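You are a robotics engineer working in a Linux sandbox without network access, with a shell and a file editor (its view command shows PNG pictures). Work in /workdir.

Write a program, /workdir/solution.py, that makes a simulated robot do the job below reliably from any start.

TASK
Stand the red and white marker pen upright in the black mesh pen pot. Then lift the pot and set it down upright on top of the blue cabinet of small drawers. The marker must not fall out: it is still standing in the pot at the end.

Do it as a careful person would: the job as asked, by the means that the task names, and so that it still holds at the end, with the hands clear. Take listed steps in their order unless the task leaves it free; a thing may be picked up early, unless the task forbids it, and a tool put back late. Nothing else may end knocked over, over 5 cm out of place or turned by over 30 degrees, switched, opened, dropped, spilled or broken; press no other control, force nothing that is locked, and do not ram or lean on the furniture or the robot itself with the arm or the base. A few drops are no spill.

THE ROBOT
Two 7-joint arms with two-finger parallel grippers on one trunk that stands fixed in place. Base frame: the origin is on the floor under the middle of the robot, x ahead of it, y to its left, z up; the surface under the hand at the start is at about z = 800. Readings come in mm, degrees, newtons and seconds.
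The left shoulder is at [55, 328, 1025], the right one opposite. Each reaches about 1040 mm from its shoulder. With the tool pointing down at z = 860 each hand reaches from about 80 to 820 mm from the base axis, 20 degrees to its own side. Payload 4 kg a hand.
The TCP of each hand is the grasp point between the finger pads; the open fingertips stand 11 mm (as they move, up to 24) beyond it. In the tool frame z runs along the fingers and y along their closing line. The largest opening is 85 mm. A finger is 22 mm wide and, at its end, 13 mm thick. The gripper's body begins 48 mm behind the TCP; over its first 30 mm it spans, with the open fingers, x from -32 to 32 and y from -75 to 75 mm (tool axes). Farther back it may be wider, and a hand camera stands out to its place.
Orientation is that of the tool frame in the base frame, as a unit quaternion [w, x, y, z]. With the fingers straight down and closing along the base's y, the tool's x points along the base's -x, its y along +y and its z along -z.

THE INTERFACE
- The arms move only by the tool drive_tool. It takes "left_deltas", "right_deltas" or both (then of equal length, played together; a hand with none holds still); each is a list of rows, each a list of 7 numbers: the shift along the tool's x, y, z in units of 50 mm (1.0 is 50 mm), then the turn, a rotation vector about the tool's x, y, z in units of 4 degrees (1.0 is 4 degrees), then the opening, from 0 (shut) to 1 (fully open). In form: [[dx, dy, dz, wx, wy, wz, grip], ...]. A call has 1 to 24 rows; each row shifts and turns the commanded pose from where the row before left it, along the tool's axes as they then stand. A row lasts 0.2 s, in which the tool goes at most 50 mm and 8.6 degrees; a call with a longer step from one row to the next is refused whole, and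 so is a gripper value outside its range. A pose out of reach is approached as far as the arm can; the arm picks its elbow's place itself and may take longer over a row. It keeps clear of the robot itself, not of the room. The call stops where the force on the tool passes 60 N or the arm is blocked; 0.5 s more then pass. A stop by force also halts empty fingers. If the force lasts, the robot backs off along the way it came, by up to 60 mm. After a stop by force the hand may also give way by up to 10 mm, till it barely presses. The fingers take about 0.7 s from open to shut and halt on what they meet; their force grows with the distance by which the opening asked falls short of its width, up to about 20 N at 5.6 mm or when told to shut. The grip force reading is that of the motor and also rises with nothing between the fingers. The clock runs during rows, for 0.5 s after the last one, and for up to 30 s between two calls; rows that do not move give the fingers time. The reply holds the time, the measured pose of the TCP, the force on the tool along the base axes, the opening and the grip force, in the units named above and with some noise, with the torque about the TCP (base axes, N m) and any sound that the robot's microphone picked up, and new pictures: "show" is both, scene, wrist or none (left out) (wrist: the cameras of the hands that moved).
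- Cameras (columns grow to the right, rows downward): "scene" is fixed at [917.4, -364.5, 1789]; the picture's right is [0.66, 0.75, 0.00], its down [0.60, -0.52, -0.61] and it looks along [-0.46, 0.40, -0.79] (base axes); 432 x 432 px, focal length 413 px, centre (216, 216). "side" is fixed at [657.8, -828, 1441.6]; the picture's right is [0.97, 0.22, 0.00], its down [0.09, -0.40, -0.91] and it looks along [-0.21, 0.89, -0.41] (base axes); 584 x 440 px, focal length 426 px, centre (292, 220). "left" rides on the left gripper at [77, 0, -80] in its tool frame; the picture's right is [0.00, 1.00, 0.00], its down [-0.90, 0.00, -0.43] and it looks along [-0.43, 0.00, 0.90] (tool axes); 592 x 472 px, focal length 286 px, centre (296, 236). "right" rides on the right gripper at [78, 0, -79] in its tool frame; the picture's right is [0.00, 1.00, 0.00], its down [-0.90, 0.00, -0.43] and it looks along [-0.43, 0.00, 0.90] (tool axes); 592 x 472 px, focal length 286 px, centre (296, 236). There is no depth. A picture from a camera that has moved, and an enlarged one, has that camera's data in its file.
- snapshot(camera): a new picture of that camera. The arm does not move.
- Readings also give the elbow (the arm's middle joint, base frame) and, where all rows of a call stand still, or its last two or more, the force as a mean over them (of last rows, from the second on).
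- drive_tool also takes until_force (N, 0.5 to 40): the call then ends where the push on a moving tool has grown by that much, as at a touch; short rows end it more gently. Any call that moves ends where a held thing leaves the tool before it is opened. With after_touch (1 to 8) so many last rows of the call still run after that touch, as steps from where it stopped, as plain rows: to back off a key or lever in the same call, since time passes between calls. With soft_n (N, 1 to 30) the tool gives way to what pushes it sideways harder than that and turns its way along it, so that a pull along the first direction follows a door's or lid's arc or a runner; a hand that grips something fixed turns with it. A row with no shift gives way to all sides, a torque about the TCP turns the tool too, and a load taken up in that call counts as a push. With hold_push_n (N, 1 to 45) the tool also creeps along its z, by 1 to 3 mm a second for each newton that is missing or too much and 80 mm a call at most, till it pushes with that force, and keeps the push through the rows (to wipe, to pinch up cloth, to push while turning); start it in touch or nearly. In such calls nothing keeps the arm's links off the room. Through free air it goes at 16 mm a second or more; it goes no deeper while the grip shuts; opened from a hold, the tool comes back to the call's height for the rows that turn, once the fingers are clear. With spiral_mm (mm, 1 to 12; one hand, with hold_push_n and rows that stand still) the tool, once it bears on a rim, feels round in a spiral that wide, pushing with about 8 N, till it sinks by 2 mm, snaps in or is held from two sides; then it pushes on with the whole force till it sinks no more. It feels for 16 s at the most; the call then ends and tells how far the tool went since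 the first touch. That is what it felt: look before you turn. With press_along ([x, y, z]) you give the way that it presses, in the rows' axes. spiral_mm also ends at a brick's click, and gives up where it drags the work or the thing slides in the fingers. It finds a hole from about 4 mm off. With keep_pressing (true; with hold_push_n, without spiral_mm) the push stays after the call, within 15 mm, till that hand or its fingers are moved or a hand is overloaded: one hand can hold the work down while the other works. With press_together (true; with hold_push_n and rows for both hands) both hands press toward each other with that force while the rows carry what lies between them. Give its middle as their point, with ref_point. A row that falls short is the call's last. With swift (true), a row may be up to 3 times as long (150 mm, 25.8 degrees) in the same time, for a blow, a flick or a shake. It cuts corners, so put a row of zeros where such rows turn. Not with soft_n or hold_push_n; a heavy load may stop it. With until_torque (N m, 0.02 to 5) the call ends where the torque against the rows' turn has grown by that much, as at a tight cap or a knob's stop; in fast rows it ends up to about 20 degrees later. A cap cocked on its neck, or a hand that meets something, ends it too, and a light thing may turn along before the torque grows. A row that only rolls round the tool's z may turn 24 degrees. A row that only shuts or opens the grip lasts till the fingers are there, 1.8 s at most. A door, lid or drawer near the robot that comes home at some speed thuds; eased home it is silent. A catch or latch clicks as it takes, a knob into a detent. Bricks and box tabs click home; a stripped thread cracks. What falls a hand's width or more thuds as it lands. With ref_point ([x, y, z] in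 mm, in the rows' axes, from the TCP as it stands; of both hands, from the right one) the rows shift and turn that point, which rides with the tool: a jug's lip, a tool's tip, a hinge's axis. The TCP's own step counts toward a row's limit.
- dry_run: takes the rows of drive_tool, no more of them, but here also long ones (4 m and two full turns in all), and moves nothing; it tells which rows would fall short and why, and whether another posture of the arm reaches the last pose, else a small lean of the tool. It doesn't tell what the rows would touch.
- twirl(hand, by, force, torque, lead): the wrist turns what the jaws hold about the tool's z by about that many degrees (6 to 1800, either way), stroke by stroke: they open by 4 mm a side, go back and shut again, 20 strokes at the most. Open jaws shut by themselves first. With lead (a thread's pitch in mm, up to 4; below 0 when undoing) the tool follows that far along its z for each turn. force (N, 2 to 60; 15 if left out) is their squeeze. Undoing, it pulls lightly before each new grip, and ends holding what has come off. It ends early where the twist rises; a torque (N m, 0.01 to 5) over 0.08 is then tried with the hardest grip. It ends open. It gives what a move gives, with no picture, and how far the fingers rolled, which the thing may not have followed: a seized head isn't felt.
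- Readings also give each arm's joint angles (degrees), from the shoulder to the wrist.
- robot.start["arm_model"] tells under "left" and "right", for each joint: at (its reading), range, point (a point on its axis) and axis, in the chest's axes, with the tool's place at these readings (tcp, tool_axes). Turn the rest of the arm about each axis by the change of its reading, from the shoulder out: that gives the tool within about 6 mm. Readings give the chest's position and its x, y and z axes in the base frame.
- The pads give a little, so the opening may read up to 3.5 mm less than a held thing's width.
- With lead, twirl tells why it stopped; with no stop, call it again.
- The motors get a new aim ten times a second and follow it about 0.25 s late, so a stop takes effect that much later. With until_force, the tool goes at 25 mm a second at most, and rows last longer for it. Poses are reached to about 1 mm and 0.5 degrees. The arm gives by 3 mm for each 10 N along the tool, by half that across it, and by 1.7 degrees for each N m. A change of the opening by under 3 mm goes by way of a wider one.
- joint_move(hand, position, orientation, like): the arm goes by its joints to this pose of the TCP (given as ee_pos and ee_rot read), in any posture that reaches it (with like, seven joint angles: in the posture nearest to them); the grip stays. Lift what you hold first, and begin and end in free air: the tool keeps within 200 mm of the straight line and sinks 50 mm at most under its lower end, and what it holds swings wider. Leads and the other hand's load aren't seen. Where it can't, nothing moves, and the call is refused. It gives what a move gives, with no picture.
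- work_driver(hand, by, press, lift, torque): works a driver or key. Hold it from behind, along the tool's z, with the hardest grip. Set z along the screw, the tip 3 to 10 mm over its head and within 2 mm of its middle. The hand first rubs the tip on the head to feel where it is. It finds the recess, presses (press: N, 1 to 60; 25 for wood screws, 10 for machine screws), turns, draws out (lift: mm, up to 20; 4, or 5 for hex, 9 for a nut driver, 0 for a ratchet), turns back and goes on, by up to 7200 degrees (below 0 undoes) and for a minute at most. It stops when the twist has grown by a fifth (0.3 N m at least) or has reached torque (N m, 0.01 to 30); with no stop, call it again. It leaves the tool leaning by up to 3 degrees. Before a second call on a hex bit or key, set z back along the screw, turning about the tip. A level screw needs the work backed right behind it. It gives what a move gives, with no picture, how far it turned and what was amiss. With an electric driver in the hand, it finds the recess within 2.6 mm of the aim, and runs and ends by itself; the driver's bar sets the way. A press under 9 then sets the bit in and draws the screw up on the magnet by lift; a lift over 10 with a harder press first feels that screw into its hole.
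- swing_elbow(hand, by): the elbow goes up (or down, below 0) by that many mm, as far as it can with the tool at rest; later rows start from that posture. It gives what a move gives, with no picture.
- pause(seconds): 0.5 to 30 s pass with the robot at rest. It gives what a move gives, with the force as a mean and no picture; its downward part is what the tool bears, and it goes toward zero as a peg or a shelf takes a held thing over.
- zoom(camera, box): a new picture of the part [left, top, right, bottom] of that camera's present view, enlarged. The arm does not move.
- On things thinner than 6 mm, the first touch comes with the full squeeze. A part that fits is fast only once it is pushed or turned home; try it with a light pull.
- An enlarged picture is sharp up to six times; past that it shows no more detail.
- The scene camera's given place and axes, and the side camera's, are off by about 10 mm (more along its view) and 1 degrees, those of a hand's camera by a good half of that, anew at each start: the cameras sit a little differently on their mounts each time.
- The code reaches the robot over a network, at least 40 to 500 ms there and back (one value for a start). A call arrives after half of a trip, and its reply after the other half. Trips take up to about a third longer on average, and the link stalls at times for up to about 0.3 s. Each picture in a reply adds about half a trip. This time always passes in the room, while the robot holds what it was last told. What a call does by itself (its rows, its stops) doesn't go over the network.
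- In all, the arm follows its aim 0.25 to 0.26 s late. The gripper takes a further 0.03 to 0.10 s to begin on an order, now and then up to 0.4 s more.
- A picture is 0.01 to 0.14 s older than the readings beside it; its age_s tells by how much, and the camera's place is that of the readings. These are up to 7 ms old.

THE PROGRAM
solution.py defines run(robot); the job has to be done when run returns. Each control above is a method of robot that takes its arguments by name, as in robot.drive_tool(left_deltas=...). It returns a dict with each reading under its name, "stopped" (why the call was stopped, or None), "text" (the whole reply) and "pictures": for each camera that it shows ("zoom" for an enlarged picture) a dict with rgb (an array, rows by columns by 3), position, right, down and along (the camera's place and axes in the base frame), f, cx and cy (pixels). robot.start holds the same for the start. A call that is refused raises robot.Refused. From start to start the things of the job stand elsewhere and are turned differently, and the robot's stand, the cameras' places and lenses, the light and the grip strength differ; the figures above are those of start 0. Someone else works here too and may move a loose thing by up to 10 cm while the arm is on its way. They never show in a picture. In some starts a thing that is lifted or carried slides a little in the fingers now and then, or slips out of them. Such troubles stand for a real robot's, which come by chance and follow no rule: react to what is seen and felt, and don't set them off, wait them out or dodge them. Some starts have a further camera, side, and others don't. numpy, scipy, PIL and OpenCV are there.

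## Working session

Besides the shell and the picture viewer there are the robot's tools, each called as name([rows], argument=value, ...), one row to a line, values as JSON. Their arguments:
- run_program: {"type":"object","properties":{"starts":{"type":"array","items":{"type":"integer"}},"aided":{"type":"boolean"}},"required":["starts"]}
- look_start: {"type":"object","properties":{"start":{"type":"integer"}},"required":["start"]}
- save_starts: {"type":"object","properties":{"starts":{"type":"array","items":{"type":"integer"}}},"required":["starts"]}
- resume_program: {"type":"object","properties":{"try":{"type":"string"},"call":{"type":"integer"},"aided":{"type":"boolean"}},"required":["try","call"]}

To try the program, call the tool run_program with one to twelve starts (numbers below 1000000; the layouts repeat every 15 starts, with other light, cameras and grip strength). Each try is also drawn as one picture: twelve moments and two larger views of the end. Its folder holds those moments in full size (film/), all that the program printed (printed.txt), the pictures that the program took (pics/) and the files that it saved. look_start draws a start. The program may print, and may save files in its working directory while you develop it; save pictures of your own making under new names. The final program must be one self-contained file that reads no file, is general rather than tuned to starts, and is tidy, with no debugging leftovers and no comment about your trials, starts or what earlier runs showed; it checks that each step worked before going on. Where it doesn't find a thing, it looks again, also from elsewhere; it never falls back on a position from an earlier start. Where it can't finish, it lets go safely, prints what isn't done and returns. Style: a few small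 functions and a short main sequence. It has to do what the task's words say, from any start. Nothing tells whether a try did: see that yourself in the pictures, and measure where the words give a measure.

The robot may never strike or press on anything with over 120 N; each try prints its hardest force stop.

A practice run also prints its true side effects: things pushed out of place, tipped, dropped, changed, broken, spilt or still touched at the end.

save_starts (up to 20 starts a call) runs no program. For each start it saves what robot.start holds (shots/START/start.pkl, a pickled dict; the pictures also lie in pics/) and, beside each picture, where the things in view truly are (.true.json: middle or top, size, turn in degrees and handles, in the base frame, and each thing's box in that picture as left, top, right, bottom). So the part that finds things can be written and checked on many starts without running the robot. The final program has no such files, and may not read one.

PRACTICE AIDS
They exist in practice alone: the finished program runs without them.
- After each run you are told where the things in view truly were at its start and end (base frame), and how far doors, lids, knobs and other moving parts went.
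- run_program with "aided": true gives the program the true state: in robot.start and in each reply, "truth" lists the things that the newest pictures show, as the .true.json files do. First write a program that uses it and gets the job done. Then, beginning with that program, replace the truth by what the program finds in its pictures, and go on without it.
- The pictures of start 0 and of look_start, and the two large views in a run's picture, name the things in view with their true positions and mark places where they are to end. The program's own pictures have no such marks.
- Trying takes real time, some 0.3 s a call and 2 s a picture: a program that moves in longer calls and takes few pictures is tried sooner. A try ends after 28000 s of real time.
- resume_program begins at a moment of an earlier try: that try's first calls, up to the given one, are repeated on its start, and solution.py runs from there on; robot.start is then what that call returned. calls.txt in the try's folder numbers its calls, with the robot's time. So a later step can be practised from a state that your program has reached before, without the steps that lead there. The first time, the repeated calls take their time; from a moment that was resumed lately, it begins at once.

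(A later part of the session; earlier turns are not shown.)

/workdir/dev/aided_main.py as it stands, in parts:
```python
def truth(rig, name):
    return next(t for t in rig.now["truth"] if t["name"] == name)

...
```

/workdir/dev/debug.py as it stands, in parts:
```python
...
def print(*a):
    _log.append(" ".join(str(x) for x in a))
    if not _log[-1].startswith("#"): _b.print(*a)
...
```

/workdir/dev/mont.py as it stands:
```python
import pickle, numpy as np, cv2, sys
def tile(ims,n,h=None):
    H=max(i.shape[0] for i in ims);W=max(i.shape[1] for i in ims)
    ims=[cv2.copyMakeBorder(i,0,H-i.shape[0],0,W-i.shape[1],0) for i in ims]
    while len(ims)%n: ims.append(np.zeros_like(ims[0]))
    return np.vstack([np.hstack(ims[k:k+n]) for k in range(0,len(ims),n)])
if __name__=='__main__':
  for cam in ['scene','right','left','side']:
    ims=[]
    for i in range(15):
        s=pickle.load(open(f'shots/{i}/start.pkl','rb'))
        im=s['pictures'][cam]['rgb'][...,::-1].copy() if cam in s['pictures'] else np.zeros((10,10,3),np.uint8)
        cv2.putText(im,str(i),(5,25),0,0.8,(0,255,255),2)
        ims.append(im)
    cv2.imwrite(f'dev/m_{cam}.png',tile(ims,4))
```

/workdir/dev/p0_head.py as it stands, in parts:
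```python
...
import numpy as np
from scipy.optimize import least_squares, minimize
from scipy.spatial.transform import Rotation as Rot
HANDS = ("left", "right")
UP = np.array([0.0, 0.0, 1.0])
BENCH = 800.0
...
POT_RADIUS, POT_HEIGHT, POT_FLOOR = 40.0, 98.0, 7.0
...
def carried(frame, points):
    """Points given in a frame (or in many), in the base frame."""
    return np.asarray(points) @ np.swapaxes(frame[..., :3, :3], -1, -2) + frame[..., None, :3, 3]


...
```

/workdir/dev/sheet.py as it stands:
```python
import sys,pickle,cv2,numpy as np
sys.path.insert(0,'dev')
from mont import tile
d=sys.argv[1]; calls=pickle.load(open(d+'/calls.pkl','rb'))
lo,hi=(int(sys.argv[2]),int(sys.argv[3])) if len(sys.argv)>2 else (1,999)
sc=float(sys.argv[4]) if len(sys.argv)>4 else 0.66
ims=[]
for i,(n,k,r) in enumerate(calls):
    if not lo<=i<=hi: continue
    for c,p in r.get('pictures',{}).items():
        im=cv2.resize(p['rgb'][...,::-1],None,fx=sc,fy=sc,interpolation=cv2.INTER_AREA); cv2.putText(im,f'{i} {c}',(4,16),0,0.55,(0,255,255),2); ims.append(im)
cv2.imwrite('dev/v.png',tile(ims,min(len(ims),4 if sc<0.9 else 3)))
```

View /workdir/dev/v.png

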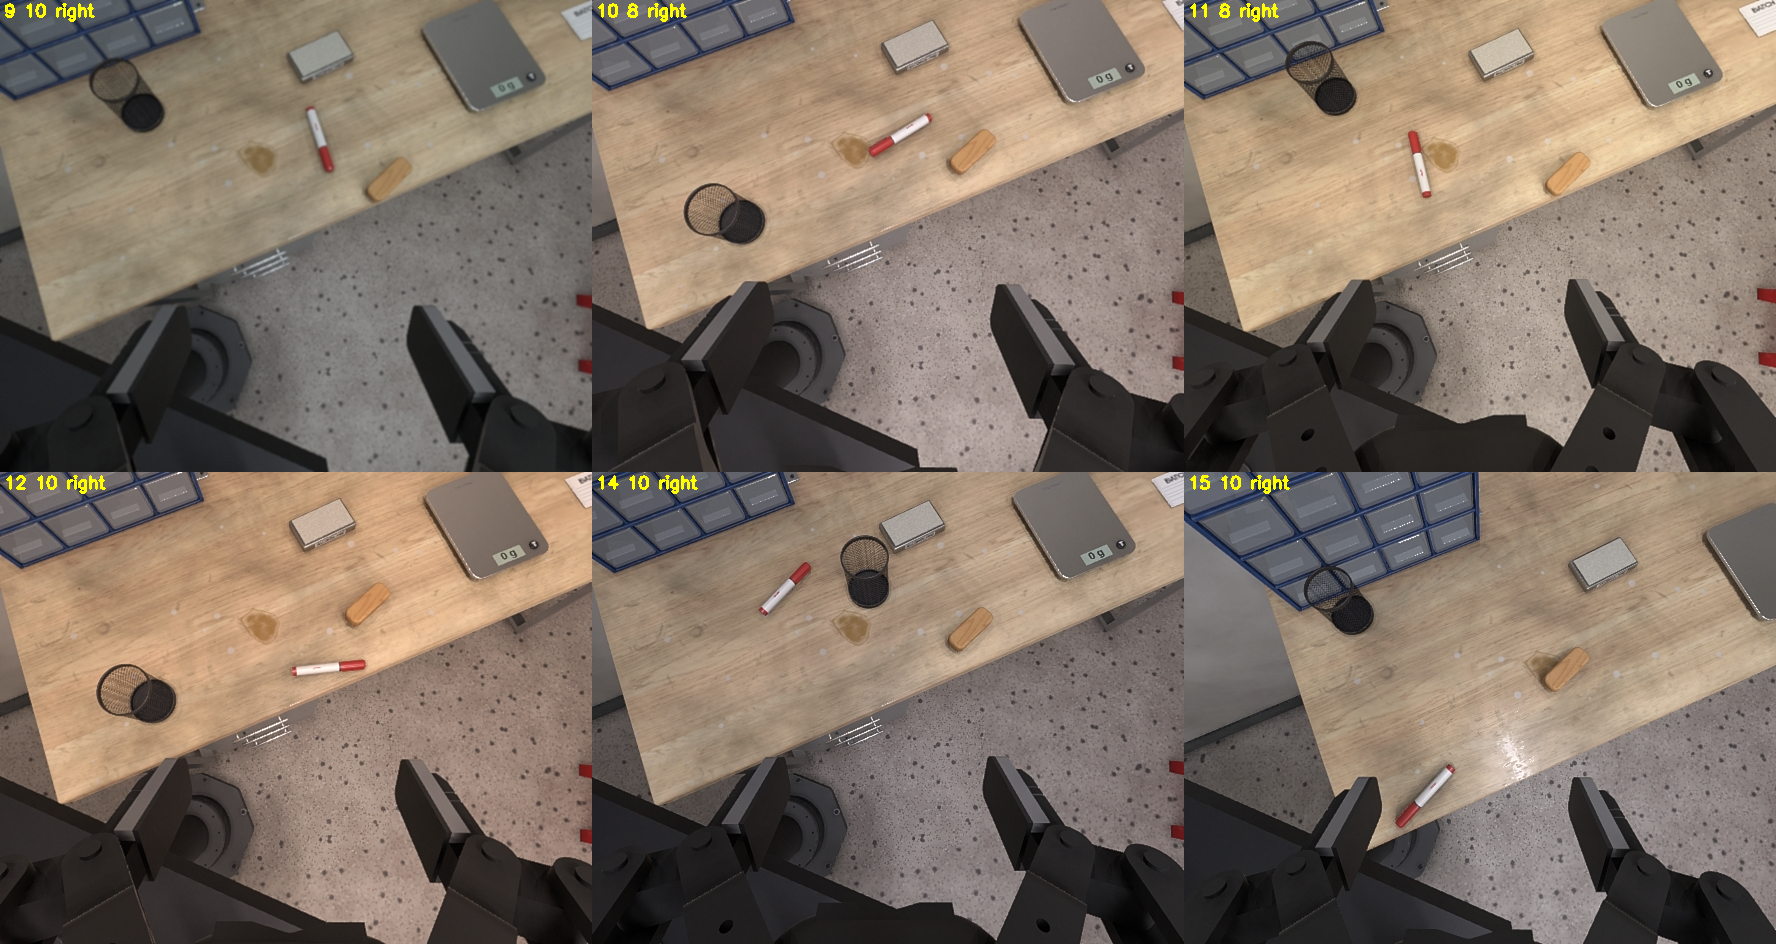

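```bash
cd /workdir && python3 dev/sheet.py runs/008_start11 18 99 0.8 && python3 - <<'E'
import cv2; print(cv2.imread('/workdir/dev/v.png').shape)
E
```

```text
(1890, 1896, 3)
```

View /workdir/dev/v.png

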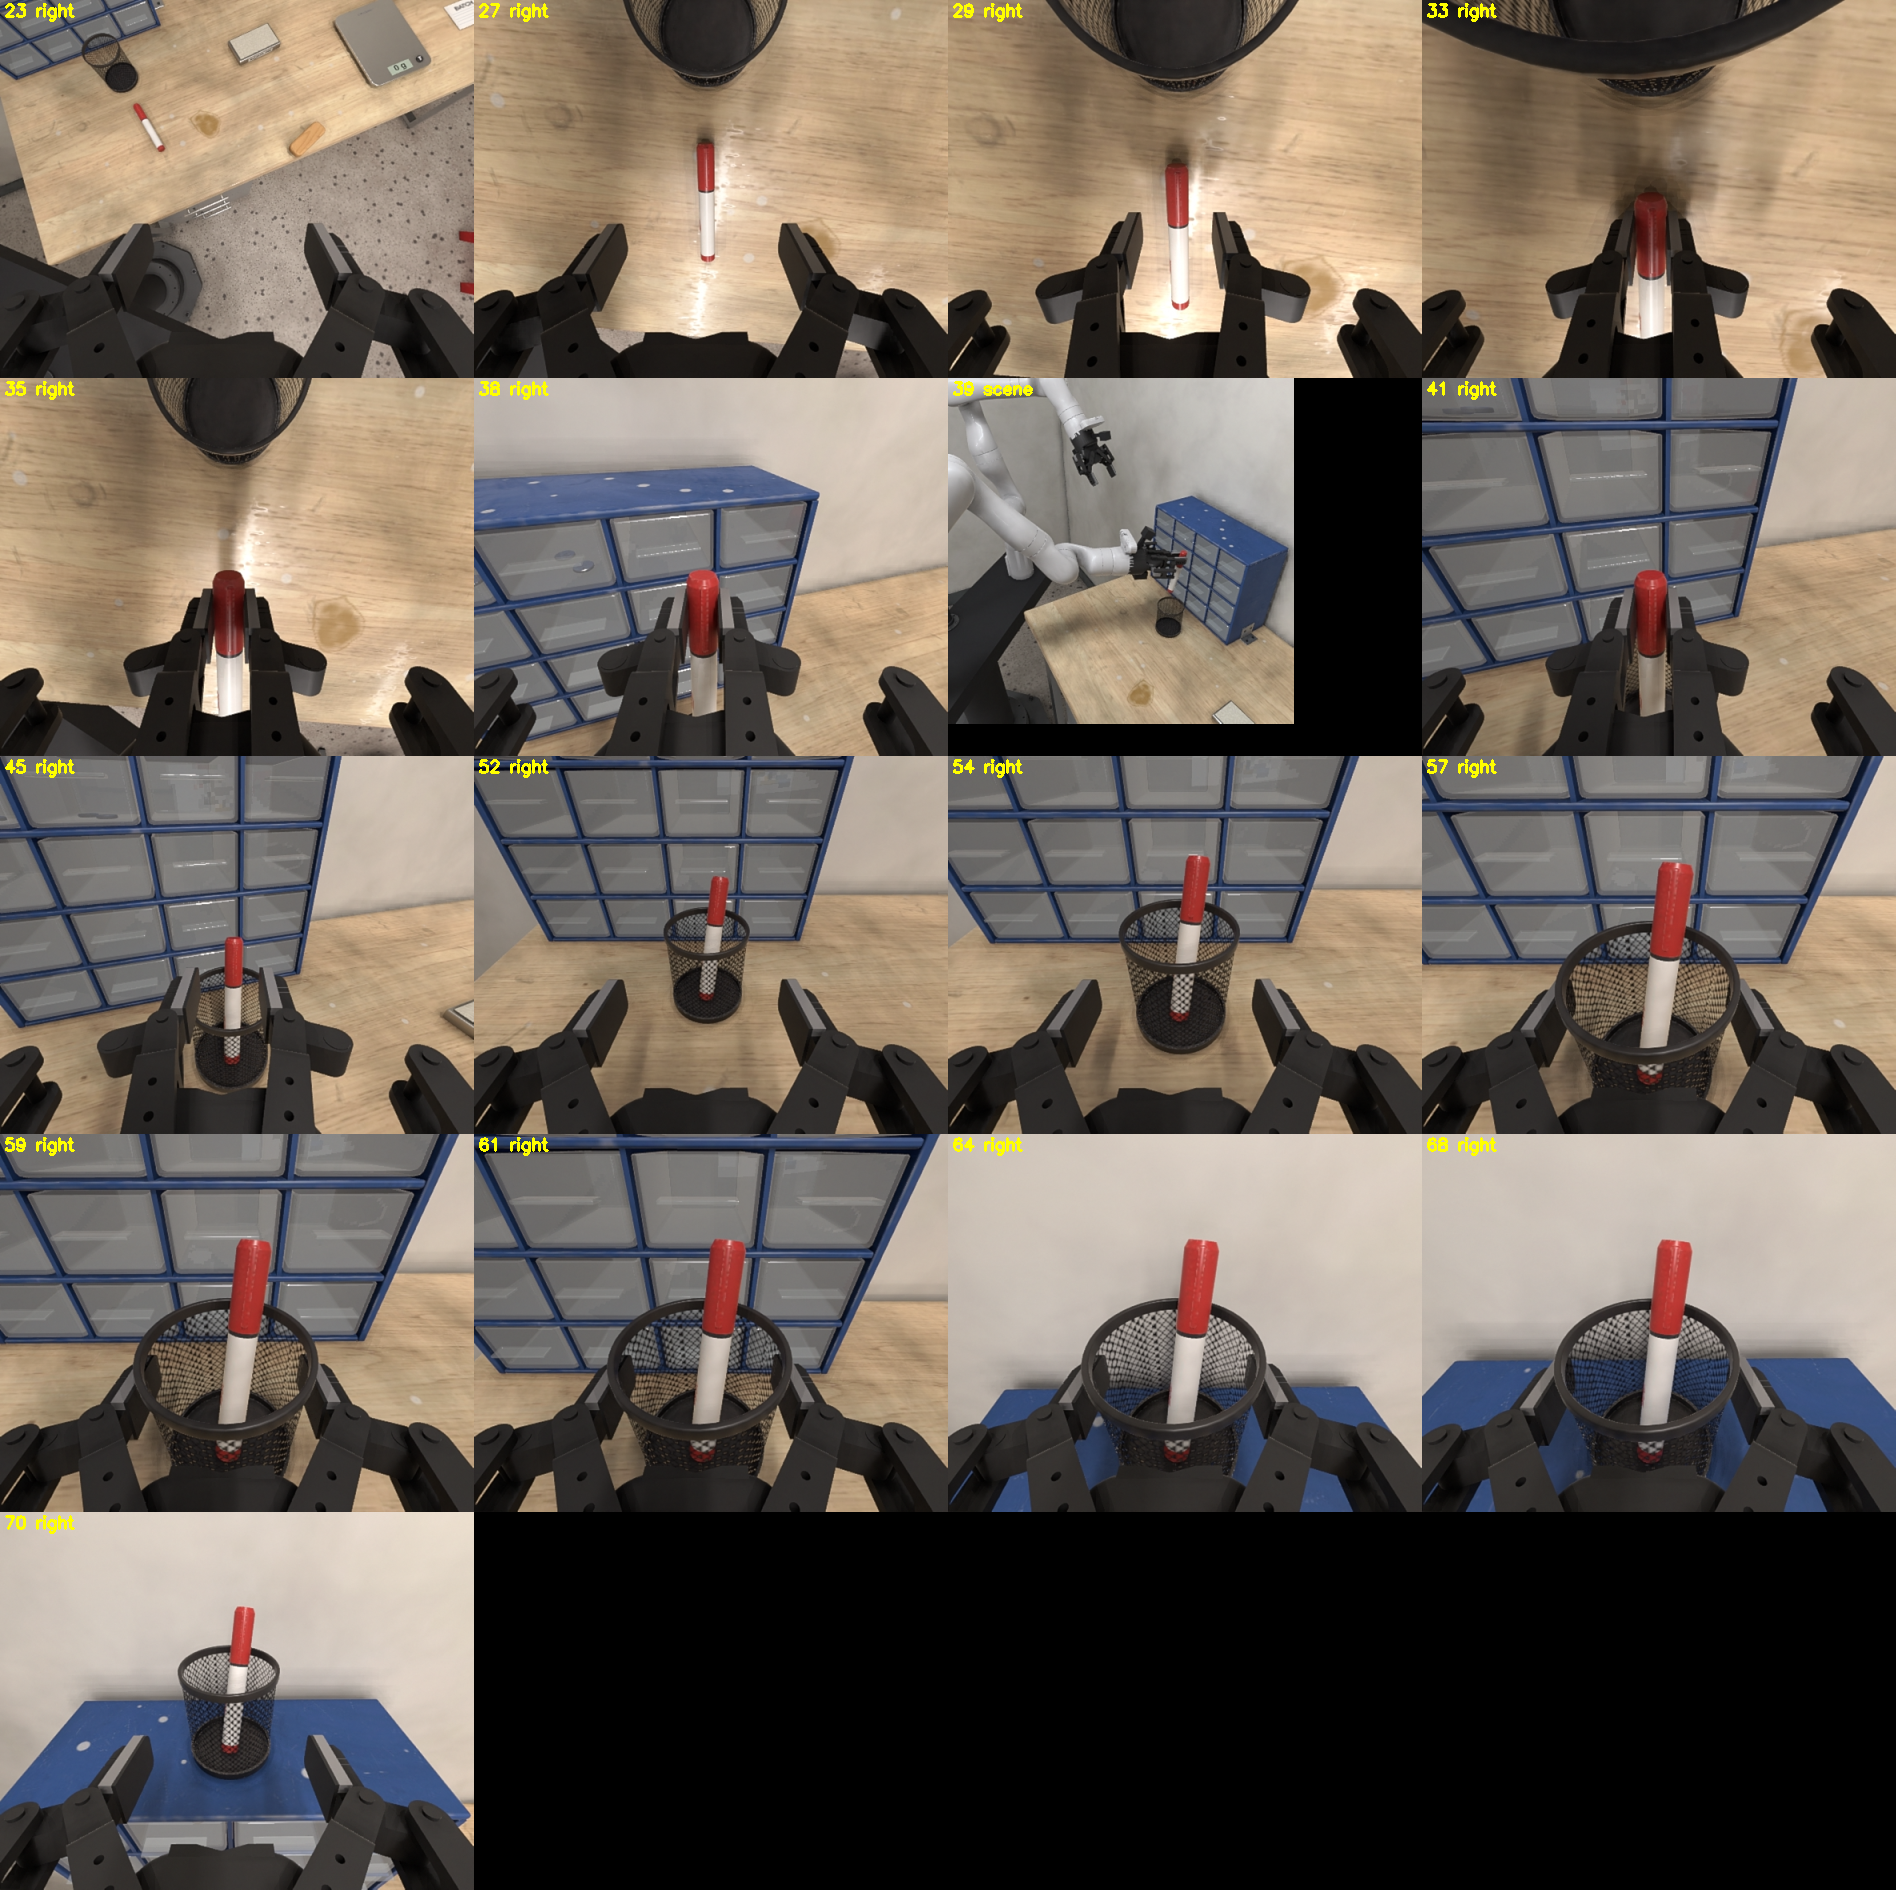

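```bash
cd /workdir && cat > dev/data.py <<'E'
import pickle,glob,numpy as np
from scipy.spatial.transform import Rotation as Rot
def toolpose(r,h):
    T=np.eye(4); T[:3,3]=r[h+'_ee_pos']; T[:3,:3]=Rot.from_quat(np.roll(r[h+'_ee_rot'],-1)).as_matrix(); return T
def load(*pats):
    """-> {run: [dict(i,cam,pic,tool,gap,truth)]}"""
    out={}
    for d in sorted(sum((glob.glob('/workdir/runs/'+a+'*') for a in pats),[])):
        calls=pickle.load(open(d+'/calls.pkl','rb')); items=[]; truth={}; last=None
        for i,(n,k,r) in enumerate(calls):
            for t in r.get('truth',[]): truth[t['name']]=t
            if 'left_ee_pos' in r: last=r
            for c,p in r.get('pictures',{}).items():
                h=c if c in('left','right') else None
                items.append(dict(i=i,cam=c,pic=p,truth=dict(truth),tool=toolpose(last,h) if h else None,gap=last[h+'_finger_gap'] if h else None))
        out[d.split('/')[-1]]=items
    return out
E
cat > dev/t.py <<'E'
import sys; sys.path.insert(0,'dev')
import cv2,numpy as np
from data import *
from mont import tile
D=load('008_start1')
ims=[]
for run in list(D)[:4]:
    it=[x for x in D[run] if x['tool'] is not None and x['gap']>84 and 900<x['tool'][2,3]<960][0]
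    p=it['pic']; T=it['tool']
    print(run,{k:(np.round(v,3).tolist() if k!='rgb' else v.shape) for k,v in p.items()})
    s=3; im=cv2.resize(p['rgb'][...,::-1],None,fx=s,fy=s,interpolation=cv2.INTER_CUBIC)
    im=(255*(im/255.)**0.6).astype(np.uint8)
    A=np.array([p['right'],p['down'],p['along']])
    for sd in(-1,1):
        P=np.array([(11,49*sd,11),(11,42.5*sd,11),(-11,42.5*sd,11),(-11,42.5*sd,-26),(11,42.5*sd,-26),(11,42.5*sd,11)])@T[:3,:3].T+T[:3,3]
        l=(P-p['position'])@A.T; px=(np.array([p['cx'],p['cy']])+p['f']*l[:,:2]/l[:,2:])*s
        cv2.polylines(im,[px.round().astype(np.int32)],False,(0,255,0),1)
    ims.append(im[250*s:440*s,60*s:532*s])
cv2.imwrite('dev/v.png',tile(ims,1))
E
python3 dev/t.py
```

```text
008_start10 {'position': [568.3, -105.7, 990.3], 'right': [0.572, 0.82, -0.001], 'down': [0.626, -0.436, 0.646], 'along': [0.53, -0.37, -0.763], 'f': 286.0, 'cx': 296.0, 'cy': 236.0, 'age_s': 0.124, 'rgb': (472, 592, 3)}
008_start11 {'position': [729.3, -20.1, 1007.5], 'right': [0.586, -0.81, -0.001], 'down': [-0.698, -0.505, 0.508], 'along': [-0.412, -0.297, -0.862], 'f': 286.0, 'cx': 296.0, 'cy': 236.0, 'age_s': 0.085, 'rgb': (472, 592, 3)}
008_start12 {'position': [696.7, -438.4, 989.6], 'right': [-0.882, -0.471, 0.001], 'down': [-0.357, 0.67, 0.651], 'along': [-0.308, 0.574, -0.759], 'f': 286.0, 'cx': 296.0, 'cy': 236.0, 'age_s': 0.022, 'rgb': (472, 592, 3)}
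008_start14 {'position': [738.8, 0.2, 1029.0], 'right': [-0.326, -0.945, -0.001], 'down': [-0.929, 0.321, 0.183], 'along': [-0.173, 0.06, -0.983], 'f': 286.0, 'cx': 296.0, 'cy': 236.0, 'age_s': 0.048, 'rgb': (472, 592, 3)}
```

View /workdir/dev/v.png

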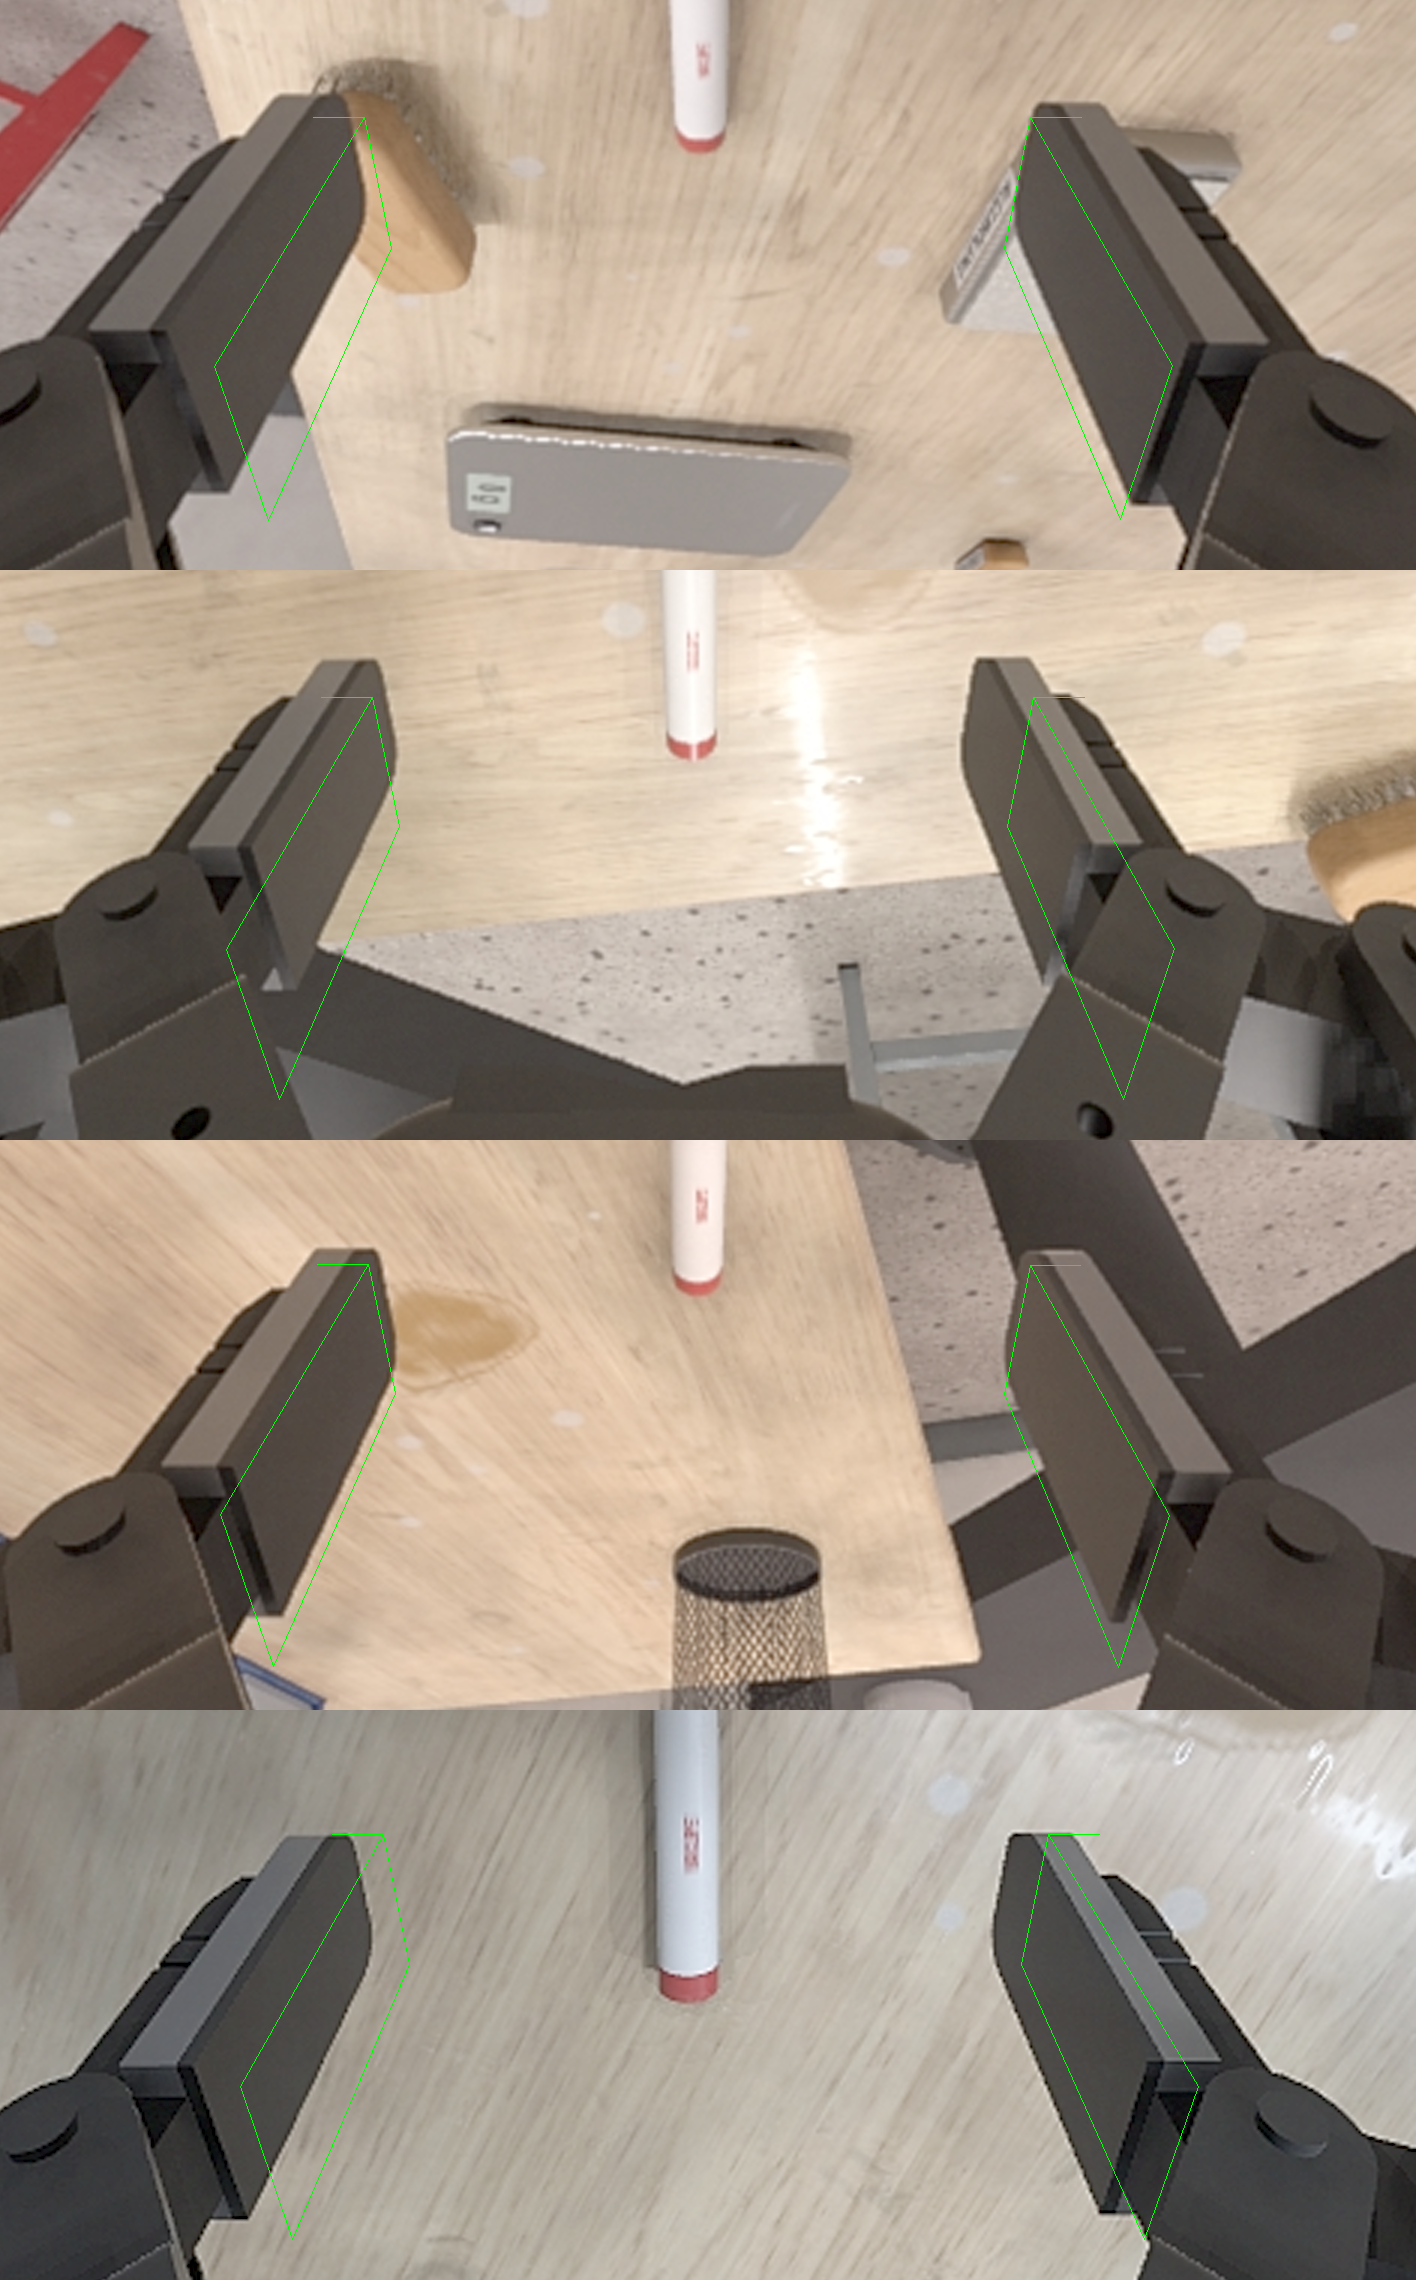

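```bash
cd /workdir && cat > dev/p2_vision.py <<'E'


# ---------------------------------------------------------------- pictures

class View:
    """A picture with its camera, and layers that tell how light, red and blue it is."""

    def __init__(self, picture):
        self.eye = np.array(picture["position"], float)
        self.axes = np.array([picture[name] for name in ("right", "down", "along")])
        self.focal, self.centre = picture["f"], np.array([picture["cx"], picture["cy"]]) - 0.5
        r, g, b = cv2.GaussianBlur(picture["rgb"].astype(float) + 8, (0, 0), 0.7).transpose(2, 0, 1)
        self.light = np.log(r + g + b)
        self.red = np.clip(((r - g) / (r + g) - 0.18) / 0.24, 0, 1)
        self.blue = np.clip(((b - r) / (b + r) - 0.15) / 0.15, 0, 1)
        self.white = np.clip(1.5 - abs(r - b) / (r + b) / 0.1, 0, 1) * (r + g + b > 200)

    def pixels(self, points):
        local = (points - self.eye) @ self.axes.T
        return self.centre + self.focal * local[..., :2] / np.maximum(local[..., 2:], 1e-3)

    def rays(self, pixels):
        return np.c_[(pixels - self.centre) / self.focal, np.ones(len(pixels))] @ self.axes

    def read(self, layer, pixels):
        """A layer's values at these pixels, NaN outside the picture."""
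        return map_coordinates(layer, [pixels[..., 1], pixels[..., 0]], order=1, cval=np.nan)

    def across(self, line, width):
        """How light it is to the left of a line of points, on it and to its right."""
        pixels = self.pixels(line)
        normals = unit(np.gradient(pixels, axis=-2)[..., ::-1] * [1, -1])
        reach = np.maximum(width * self.focal / np.linalg.norm(line - self.eye, axis=-1, keepdims=True), 2)
        return [self.read(self.light, pixels + side * reach * normals) for side in (1, 0, -1)]


def unit(vectors):
    return vectors / (np.linalg.norm(vectors, axis=-1, keepdims=True) + 1e-9)


def grid(*ranges):
    return np.array(list(product(*ranges)), float)


def mean_within(values, low, high):
    """The mean over the last axis of values held within bounds; what is out of the picture counts as nought."""
    return np.nan_to_num(np.clip(values, low, high)).mean(-1)


def climb(score, guesses, steps):
    """Goes from the best guess, by ever finer steps, to a peak of the score; gives its place and height."""
    moves = grid(*[(0, -0.5, 0.5, -1, 1)] * len(steps)) * steps
    for _ in range(8):
        scores = score(guesses)
        best = guesses[np.argmax(scores)]
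        guesses, moves = best + moves, moves * 0.6
    return best, scores.max()


def fit_fingers(view, tool, gap):
    """How far a hand's camera sits off its given place (tool axes), by the open fingers' outline; and how clear that is."""
    corners = np.array([(11, 7.5, 3), (11, 7.5, 11), (11, 0, 11), (-11, 0, 11), (-11, 0, -15)]) + [0, gap / 2, 0]
    edges = np.linspace(corners[:-1], corners[1:], 9, axis=1)[:, 2:-2]
    edges = np.concatenate([edges[:, ::-1], edges * [1, -1, 1]])

    def score(shifts):
        outside, _, inside = view.across(carried(tool, edges - shifts[:, None, None]), 1.0)
        return mean_within((outside - inside).reshape(len(shifts), -1), -0.3, 0.9)

    return climb(score, grid(np.arange(-15, 16, 1.5), np.arange(-12, 13, 1.5), np.arange(-20, 21, 2)), [1.5, 1.5, 2])


def pot_scores(view, bases):
    """How well pots that stand at these points match the picture: a dark ring over a dark disc."""
    angles = np.radians(np.arange(0, 360, 10))
    ring = np.c_[np.cos(angles), np.sin(angles), 0 * angles]
    outer, rim, inner = view.across(bases[:, None] + (POT_RADIUS - 0.5) * ring + (POT_HEIGHT - 3) * UP, 5)
    inside, _, outside = view.across(bases[:, None] + POT_RADIUS * ring + 3 * UP, 5)
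    return mean_within((outer + inner) / 2 - rim, -0.3, 0.7), mean_within(outside - inside, -0.3, 0.9)


def find_pot(view, level=BENCH, near=None):
    """The point that the pot stands on, or None."""
    def score(places):
        rim, floor = pot_scores(view, np.c_[places, np.full(len(places), level)])
        return np.minimum(rim + floor / 2, 3 * np.minimum(rim, floor))

    guesses = grid(range(200, 1000, 5), range(-600, 600, 5)) if near is None else near[:2] + grid(*[range(-30, 31, 3)] * 2)
    place, quality = climb(score, guesses, [5, 5])
    return np.r_[place, level], quality
E
sed -i 's/^from scipy.optimize import least_squares, minimize/from scipy.ndimage import map_coordinates/' dev/p0_head.py
cat > dev/lib.py <<'E'
import sys; sys.path.insert(0,'/workdir/dev')
for f in ('p0_head','p1_motion','p2_vision','p3_plan'): exec(compile(open(f'/workdir/dev/{f}.py').read(),f,'exec'))
from data import *
from mont import tile
import time
E
cat > dev/t.py <<'E'
from lib import *
D=load('006','007','008')
for run,items in D.items():
    for h in HANDS:
        out=[]
        for it in items:
            if it['cam']==h and it['gap']>84:
                t=time.time(); s,q=fit_fingers(View(it['pic']),it['tool'],it['gap'])
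                out.append(f"{it['i']}:{s.round(1).tolist()} {q:.2f}")
        print(run[4:],h,' '.join(out))
print(time.time()-t)
E
python3 dev/t.py
```

```text
start1 left 0:[2.8, -4.4, 13.0] 0.60 3:[8.0, -7.5, 7.4] 0.35 35:[4.0, -3.7, 12.7] 0.50 38:[3.1, -4.5, 13.7] 0.60 41:[2.7, -7.4, -14.1] 0.44 52:[12.8, -0.2, -13.5] 0.33 54:[6.7, -8.2, 8.8] 0.44
start1 right 0:[-4.8, 3.0, 3.1] 0.78 6:[2.9, 0.3, -0.5] 0.46 10:[-3.7, 4.2, 3.0] 0.70
start2 left 0:[3.3, 2.1, -2.8] 0.74 5:[10.2, 5.4, -7.5] 0.36 40:[4.6, 4.0, -1.4] 0.56 43:[9.3, 1.8, -6.2] 0.47 46:[1.5, 3.8, 12.2] 0.51 57:[13.0, 4.5, 16.6] 0.34 59:[13.5, 4.6, 14.5] 0.29
start2 right 0:[-2.4, 3.6, 9.5] 0.66 10:[-1.4, -0.3, 1.9] 0.42 14:[-3.7, 2.5, 10.0] 0.66
start0 left 0:[6.7, -2.5, -8.8] 0.60 5:[3.2, -1.5, -10.3] 0.40 14:[6.3, -2.2, -9.3] 0.84
start0 right 0:[-6.0, 2.6, -2.0] 0.71 10:[-6.4, 0.9, -1.4] 0.63 43:[-5.7, 0.9, -0.3] 0.46 45:[-5.9, 0.9, -0.8] 0.51 48:[-7.2, 1.5, -2.9] 0.50 59:[-6.1, -3.2, 9.4] 0.38 61:[0.8, 1.5, -1.3] 0.36
start13 left 0:[-1.7, 7.8, 5.0] 0.51 3:[-5.4, 5.0, 7.4] 0.51
start13 right 0:[1.2, -2.3, -6.5] 0.71 6:[-3.7, -0.6, 11.4] 0.42 12:[1.3, -3.7, -6.0] 0.74 39:[3.2, -2.7, -4.1] 0.57 41:[3.2, -2.8, -3.8] 0.54 44:[-1.1, -3.4, 14.7] 0.45 55:[10.8, -3.2, 12.5] 0.37 57:[10.5, -3.0, -4.7] 0.36
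start3 left 0:[2.6, -0.1, -9.8] 0.54 3:[-4.1, -1.6, 11.3] 0.41 37:[0.1, -1.0, -3.4] 0.56 39:[0.1, -0.9, -3.9] 0.56 42:[-2.9, -1.1, 16.3] 0.47 53:[-3.8, 0.3, 15.4] 0.41 55:[4.3, -3.1, -8.3] 0.43
start3 right 0:[1.4, 0.5, -1.9] 0.67 8:[3.4, -2.6, -6.0] 0.47 12:[1.1, -0.5, -2.3] 0.74
start4 left 0:[-6.4, 4.2, 0.5] 0.56 5:[-2.8, 1.4, 0.0] 0.41 41:[-3.9, 3.8, 2.5] 0.52 43:[-4.1, 3.6, 2.4] 0.56 46:[-5.9, 3.2, 0.9] 0.52 57:[-6.1, 3.0, 1.4] 0.34 59:[-6.2, 3.1, 2.1] 0.36
start4 right 0:[0.2, -1.1, 4.9] 0.59 10:[5.9, 0.6, 1.1] 0.49 14:[-0.6, -0.5, 5.3] 0.78
start5 left 0:[-3.2, -4.4, 5.8] 0.82 5:[3.4, -3.5, 2.7] 0.39 39:[-0.7, -4.8, 7.5] 0.58 41:[-0.9, -4.7, 7.0] 0.56 44:[-0.9, -4.6, 5.5] 0.52 55:[7.6, -0.1, -15.9] 0.35 57:[3.2, -7.2, 3.1] 0.36
start5 right 0:[-4.6, 0.1, 16.0] 0.52 10:[12.2, -5.5, -1.5] 0.51 14:[-0.4, 0.3, 12.5] 0.56
start6 left 0:[1.6, -2.8, 0.2] 0.79 5:[1.3, -4.2, -1.3] 0.39 41:[2.1, -5.5, 2.3] 0.52 43:[6.7, -3.4, -2.0] 0.44 46:[-2.1, -4.6, 15.1] 0.44 57:[9.9, -5.9, 19.9] 0.35 59:[10.0, -5.3, 1.3] 0.35
start6 right 0:[-2.2, 3.1, 1.7] 0.69 10:[5.7, 1.7, -1.7] 0.46 14:[4.9, 5.7, -3.1] 0.45
start7 left 0:[0.2, 7.0, 1.0] 0.48 3:[-6.8, 1.0, 20.0] 0.41 11:[-2.7, 3.9, 5.6] 0.87 40:[-1.7, 2.4, 7.3] 0.58 42:[-1.9, 2.8, 7.4] 0.61 45:[-2.6, 2.5, 6.6] 0.50 56:[-5.2, 1.8, -13.7] 0.30 58:[5.7, 3.2, 5.9] 0.35
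start7 right 0:[-6.5, -4.0, 12.7] 0.57 6:[5.9, -7.0, 2.5] 0.40
start8 left 0:[-1.7, -1.6, 16.1] 0.54 5:[3.6, -1.0, 12.0] 0.37 25:[3.6, -1.0, 11.8] 0.37 60:[-1.1, 0.5, 16.5] 0.58 62:[-1.1, 0.7, 16.8] 0.57 65:[-1.1, 0.8, 16.0] 0.58 76:[-1.4, 0.3, 15.6] 0.44 78:[3.3, -1.6, 12.9] 0.36
start8 right 0:[8.3, 0.6, -2.6] 0.60 10:[12.0, -4.7, -7.5] 0.46 14:[8.5, -0.5, -2.6] 0.72 31:[12.2, -5.2, -7.7] 0.45 35:[8.4, -0.4, -2.2] 0.52
start10 left 0:[-1.5, -4.1, -1.1] 0.55 5:[0.2, -3.0, -0.4] 0.44
start10 right 0:[-4.4, 1.8, 3.2] 0.66 8:[-2.9, 0.3, -1.7] 0.51 12:[-5.6, 1.3, 2.7] 0.73 37:[-7.9, 1.5, 2.8] 0.45 39:[-5.6, 1.6, 3.3] 0.56 42:[-5.4, 1.5, 2.7] 0.57 53:[-9.7, 2.2, -16.7] 0.37 55:[-1.1, -0.0, -2.5] 0.32
start11 left 0:[3.9, 2.2, -11.5] 0.50 5:[6.7, 3.9, -11.2] 0.44 17:[6.6, 3.9, -11.1] 0.44
start11 right 0:[3.8, 4.1, -11.3] 0.69 8:[6.0, 2.2, -17.1] 0.49 12:[1.3, 3.7, -11.0] 0.79 23:[6.5, 2.2, -17.3] 0.50 27:[1.8, 3.5, -11.6] 0.79 52:[7.5, 1.7, -17.9] 0.48 54:[3.2, 3.5, -11.9] 0.59 57:[0.3, 3.2, 1.1] 0.54 68:[12.0, 4.8, 2.4] 0.32 70:[11.4, 3.9, 3.9] 0.31
start12 left 0:[5.4, 0.5, 4.5] 0.60 5:[12.1, 0.2, -4.4] 0.33
start12 right 0:[2.8, 0.1, -6.6] 0.58 10:[5.0, -1.6, -7.1] 0.44 14:[-1.3, 0.0, -2.3] 0.50 41:[4.8, -0.2, -5.1] 0.48 43:[0.6, 2.3, -1.2] 0.59 46:[-2.6, 2.3, 18.9] 0.43 57:[8.2, 1.4, 22.6] 0.36 59:[8.1, 1.0, 4.6] 0.32
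start14 left 0:[0.8, 2.8, 0.0] 0.66 5:[7.5, 4.6, -0.1] 0.43 14:[-0.3, 4.5, -0.2] 0.77 22:[1.2, 4.7, -1.3] 0.43 56:[0.9, 4.2, 0.2] 0.55 58:[0.9, 4.4, -0.0] 0.56 61:[-3.5, 3.2, 14.0] 0.47 72:[0.2, 4.5, -1.1] 0.42 74:[0.8, 4.5, 0.3] 0.44
start14 right 0:[3.2, 2.2, -8.5] 0.61 10:[8.1, -2.9, -13.1] 0.45 25:[8.1, -2.9, -13.1] 0.45 29:[2.3, -0.8, -8.0] 0.78
start15 left 0:[2.6, 3.2, -3.6] 0.55 5:[2.0, 8.0, -5.7] 0.44 14:[-0.9, 4.9, 0.6] 0.87 28:[1.4, 8.0, -5.5] 0.44 35:[-1.4, 5.0, 0.4] 0.83
start15 right 0:[12.1, 3.7, -7.9] 0.79 10:[15.0, 2.1, -7.0] 0.64 31:[14.9, 2.1, -6.9] 0.65 66:[14.2, 2.5, -5.6] 0.59 68:[14.0, 2.8, -5.8] 0.60 71:[14.3, 2.9, -5.8] 0.50 82:[6.3, 3.8, 12.7] 0.34 84:[11.8, 3.5, -7.2] 0.31
start16 left 0:[10.3, 8.8, 0.1] 0.52 5:[2.5, 5.9, 19.5] 0.39 39:[7.0, 6.6, 6.9] 0.56 41:[7.2, 6.1, 6.9] 0.56 44:[6.4, 2.9, 10.0] 0.31 55:[11.1, 9.3, 1.7] 0.35 57:[6.7, 7.5, 5.6] 0.38
start16 right 0:[7.4, -0.2, -7.0] 0.68 10:[11.4, -2.4, -12.4] 0.50 14:[7.4, -1.2, -7.2] 0.72
start17 left 0:[4.5, -4.1, -5.4] 0.70 5:[8.6, -4.7, -9.8] 0.31 40:[4.5, -2.4, -5.7] 0.51 42:[4.3, -2.8, -6.0] 0.49 45:[-0.2, -1.5, 10.4] 0.51 56:[4.9, 1.9, 3.5] 0.37 58:[13.1, -3.0, -4.6] 0.32
start17 right 0:[-0.4, 2.2, 4.8] 0.71 10:[5.3, -1.8, 1.2] 0.47 14:[0.3, 1.9, 4.1] 0.72
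start18 left 0:[0.0, 1.8, 6.7] 0.57 5:[5.9, 1.5, 3.6] 0.36 39:[1.5, 4.6, 7.6] 0.47 41:[6.4, 2.0, 4.5] 0.47 44:[-0.2, 4.4, 15.7] 0.35 55:[-14.2, -10.4, -7.5] 0.35 57:[6.4, 1.8, 3.8] 0.43
start18 right 0:[3.0, 4.0, -3.7] 0.66 10:[4.7, 1.3, -8.6] 0.47 14:[2.3, 3.1, -3.4] 0.73
start19 left 0:[-5.9, -3.9, 6.7] 0.78 3:[-1.5, -9.7, 1.6] 0.47 37:[-4.4, -5.8, 8.5] 0.58 39:[-4.1, -5.7, 8.1] 0.58 42:[-6.4, -6.5, 6.6] 0.55 53:[-8.8, -7.6, -6.2] 0.34 55:[2.9, -6.5, 7.4] 0.37
start19 right 0:[1.1, -7.2, 4.8] 0.67 6:[7.9, -7.6, 0.2] 0.50 10:[0.2, -6.5, 5.5] 0.78
start9 left 0:[7.8, 3.2, -10.6] 0.55 5:[8.6, 2.1, -10.1] 0.40
start9 right 0:[2.5, -3.1, 5.9] 0.61 10:[6.4, -2.6, 2.0] 0.45 16:[2.4, -2.1, 6.9] 0.69 41:[2.0, -0.5, 6.0] 0.55 43:[2.0, -0.3, 5.9] 0.55 46:[1.8, -0.2, 4.1] 0.48 57:[1.9, -0.4, -14.2] 0.29 59:[10.6, -0.7, 5.0] 0.35
0.2646927833557129
```

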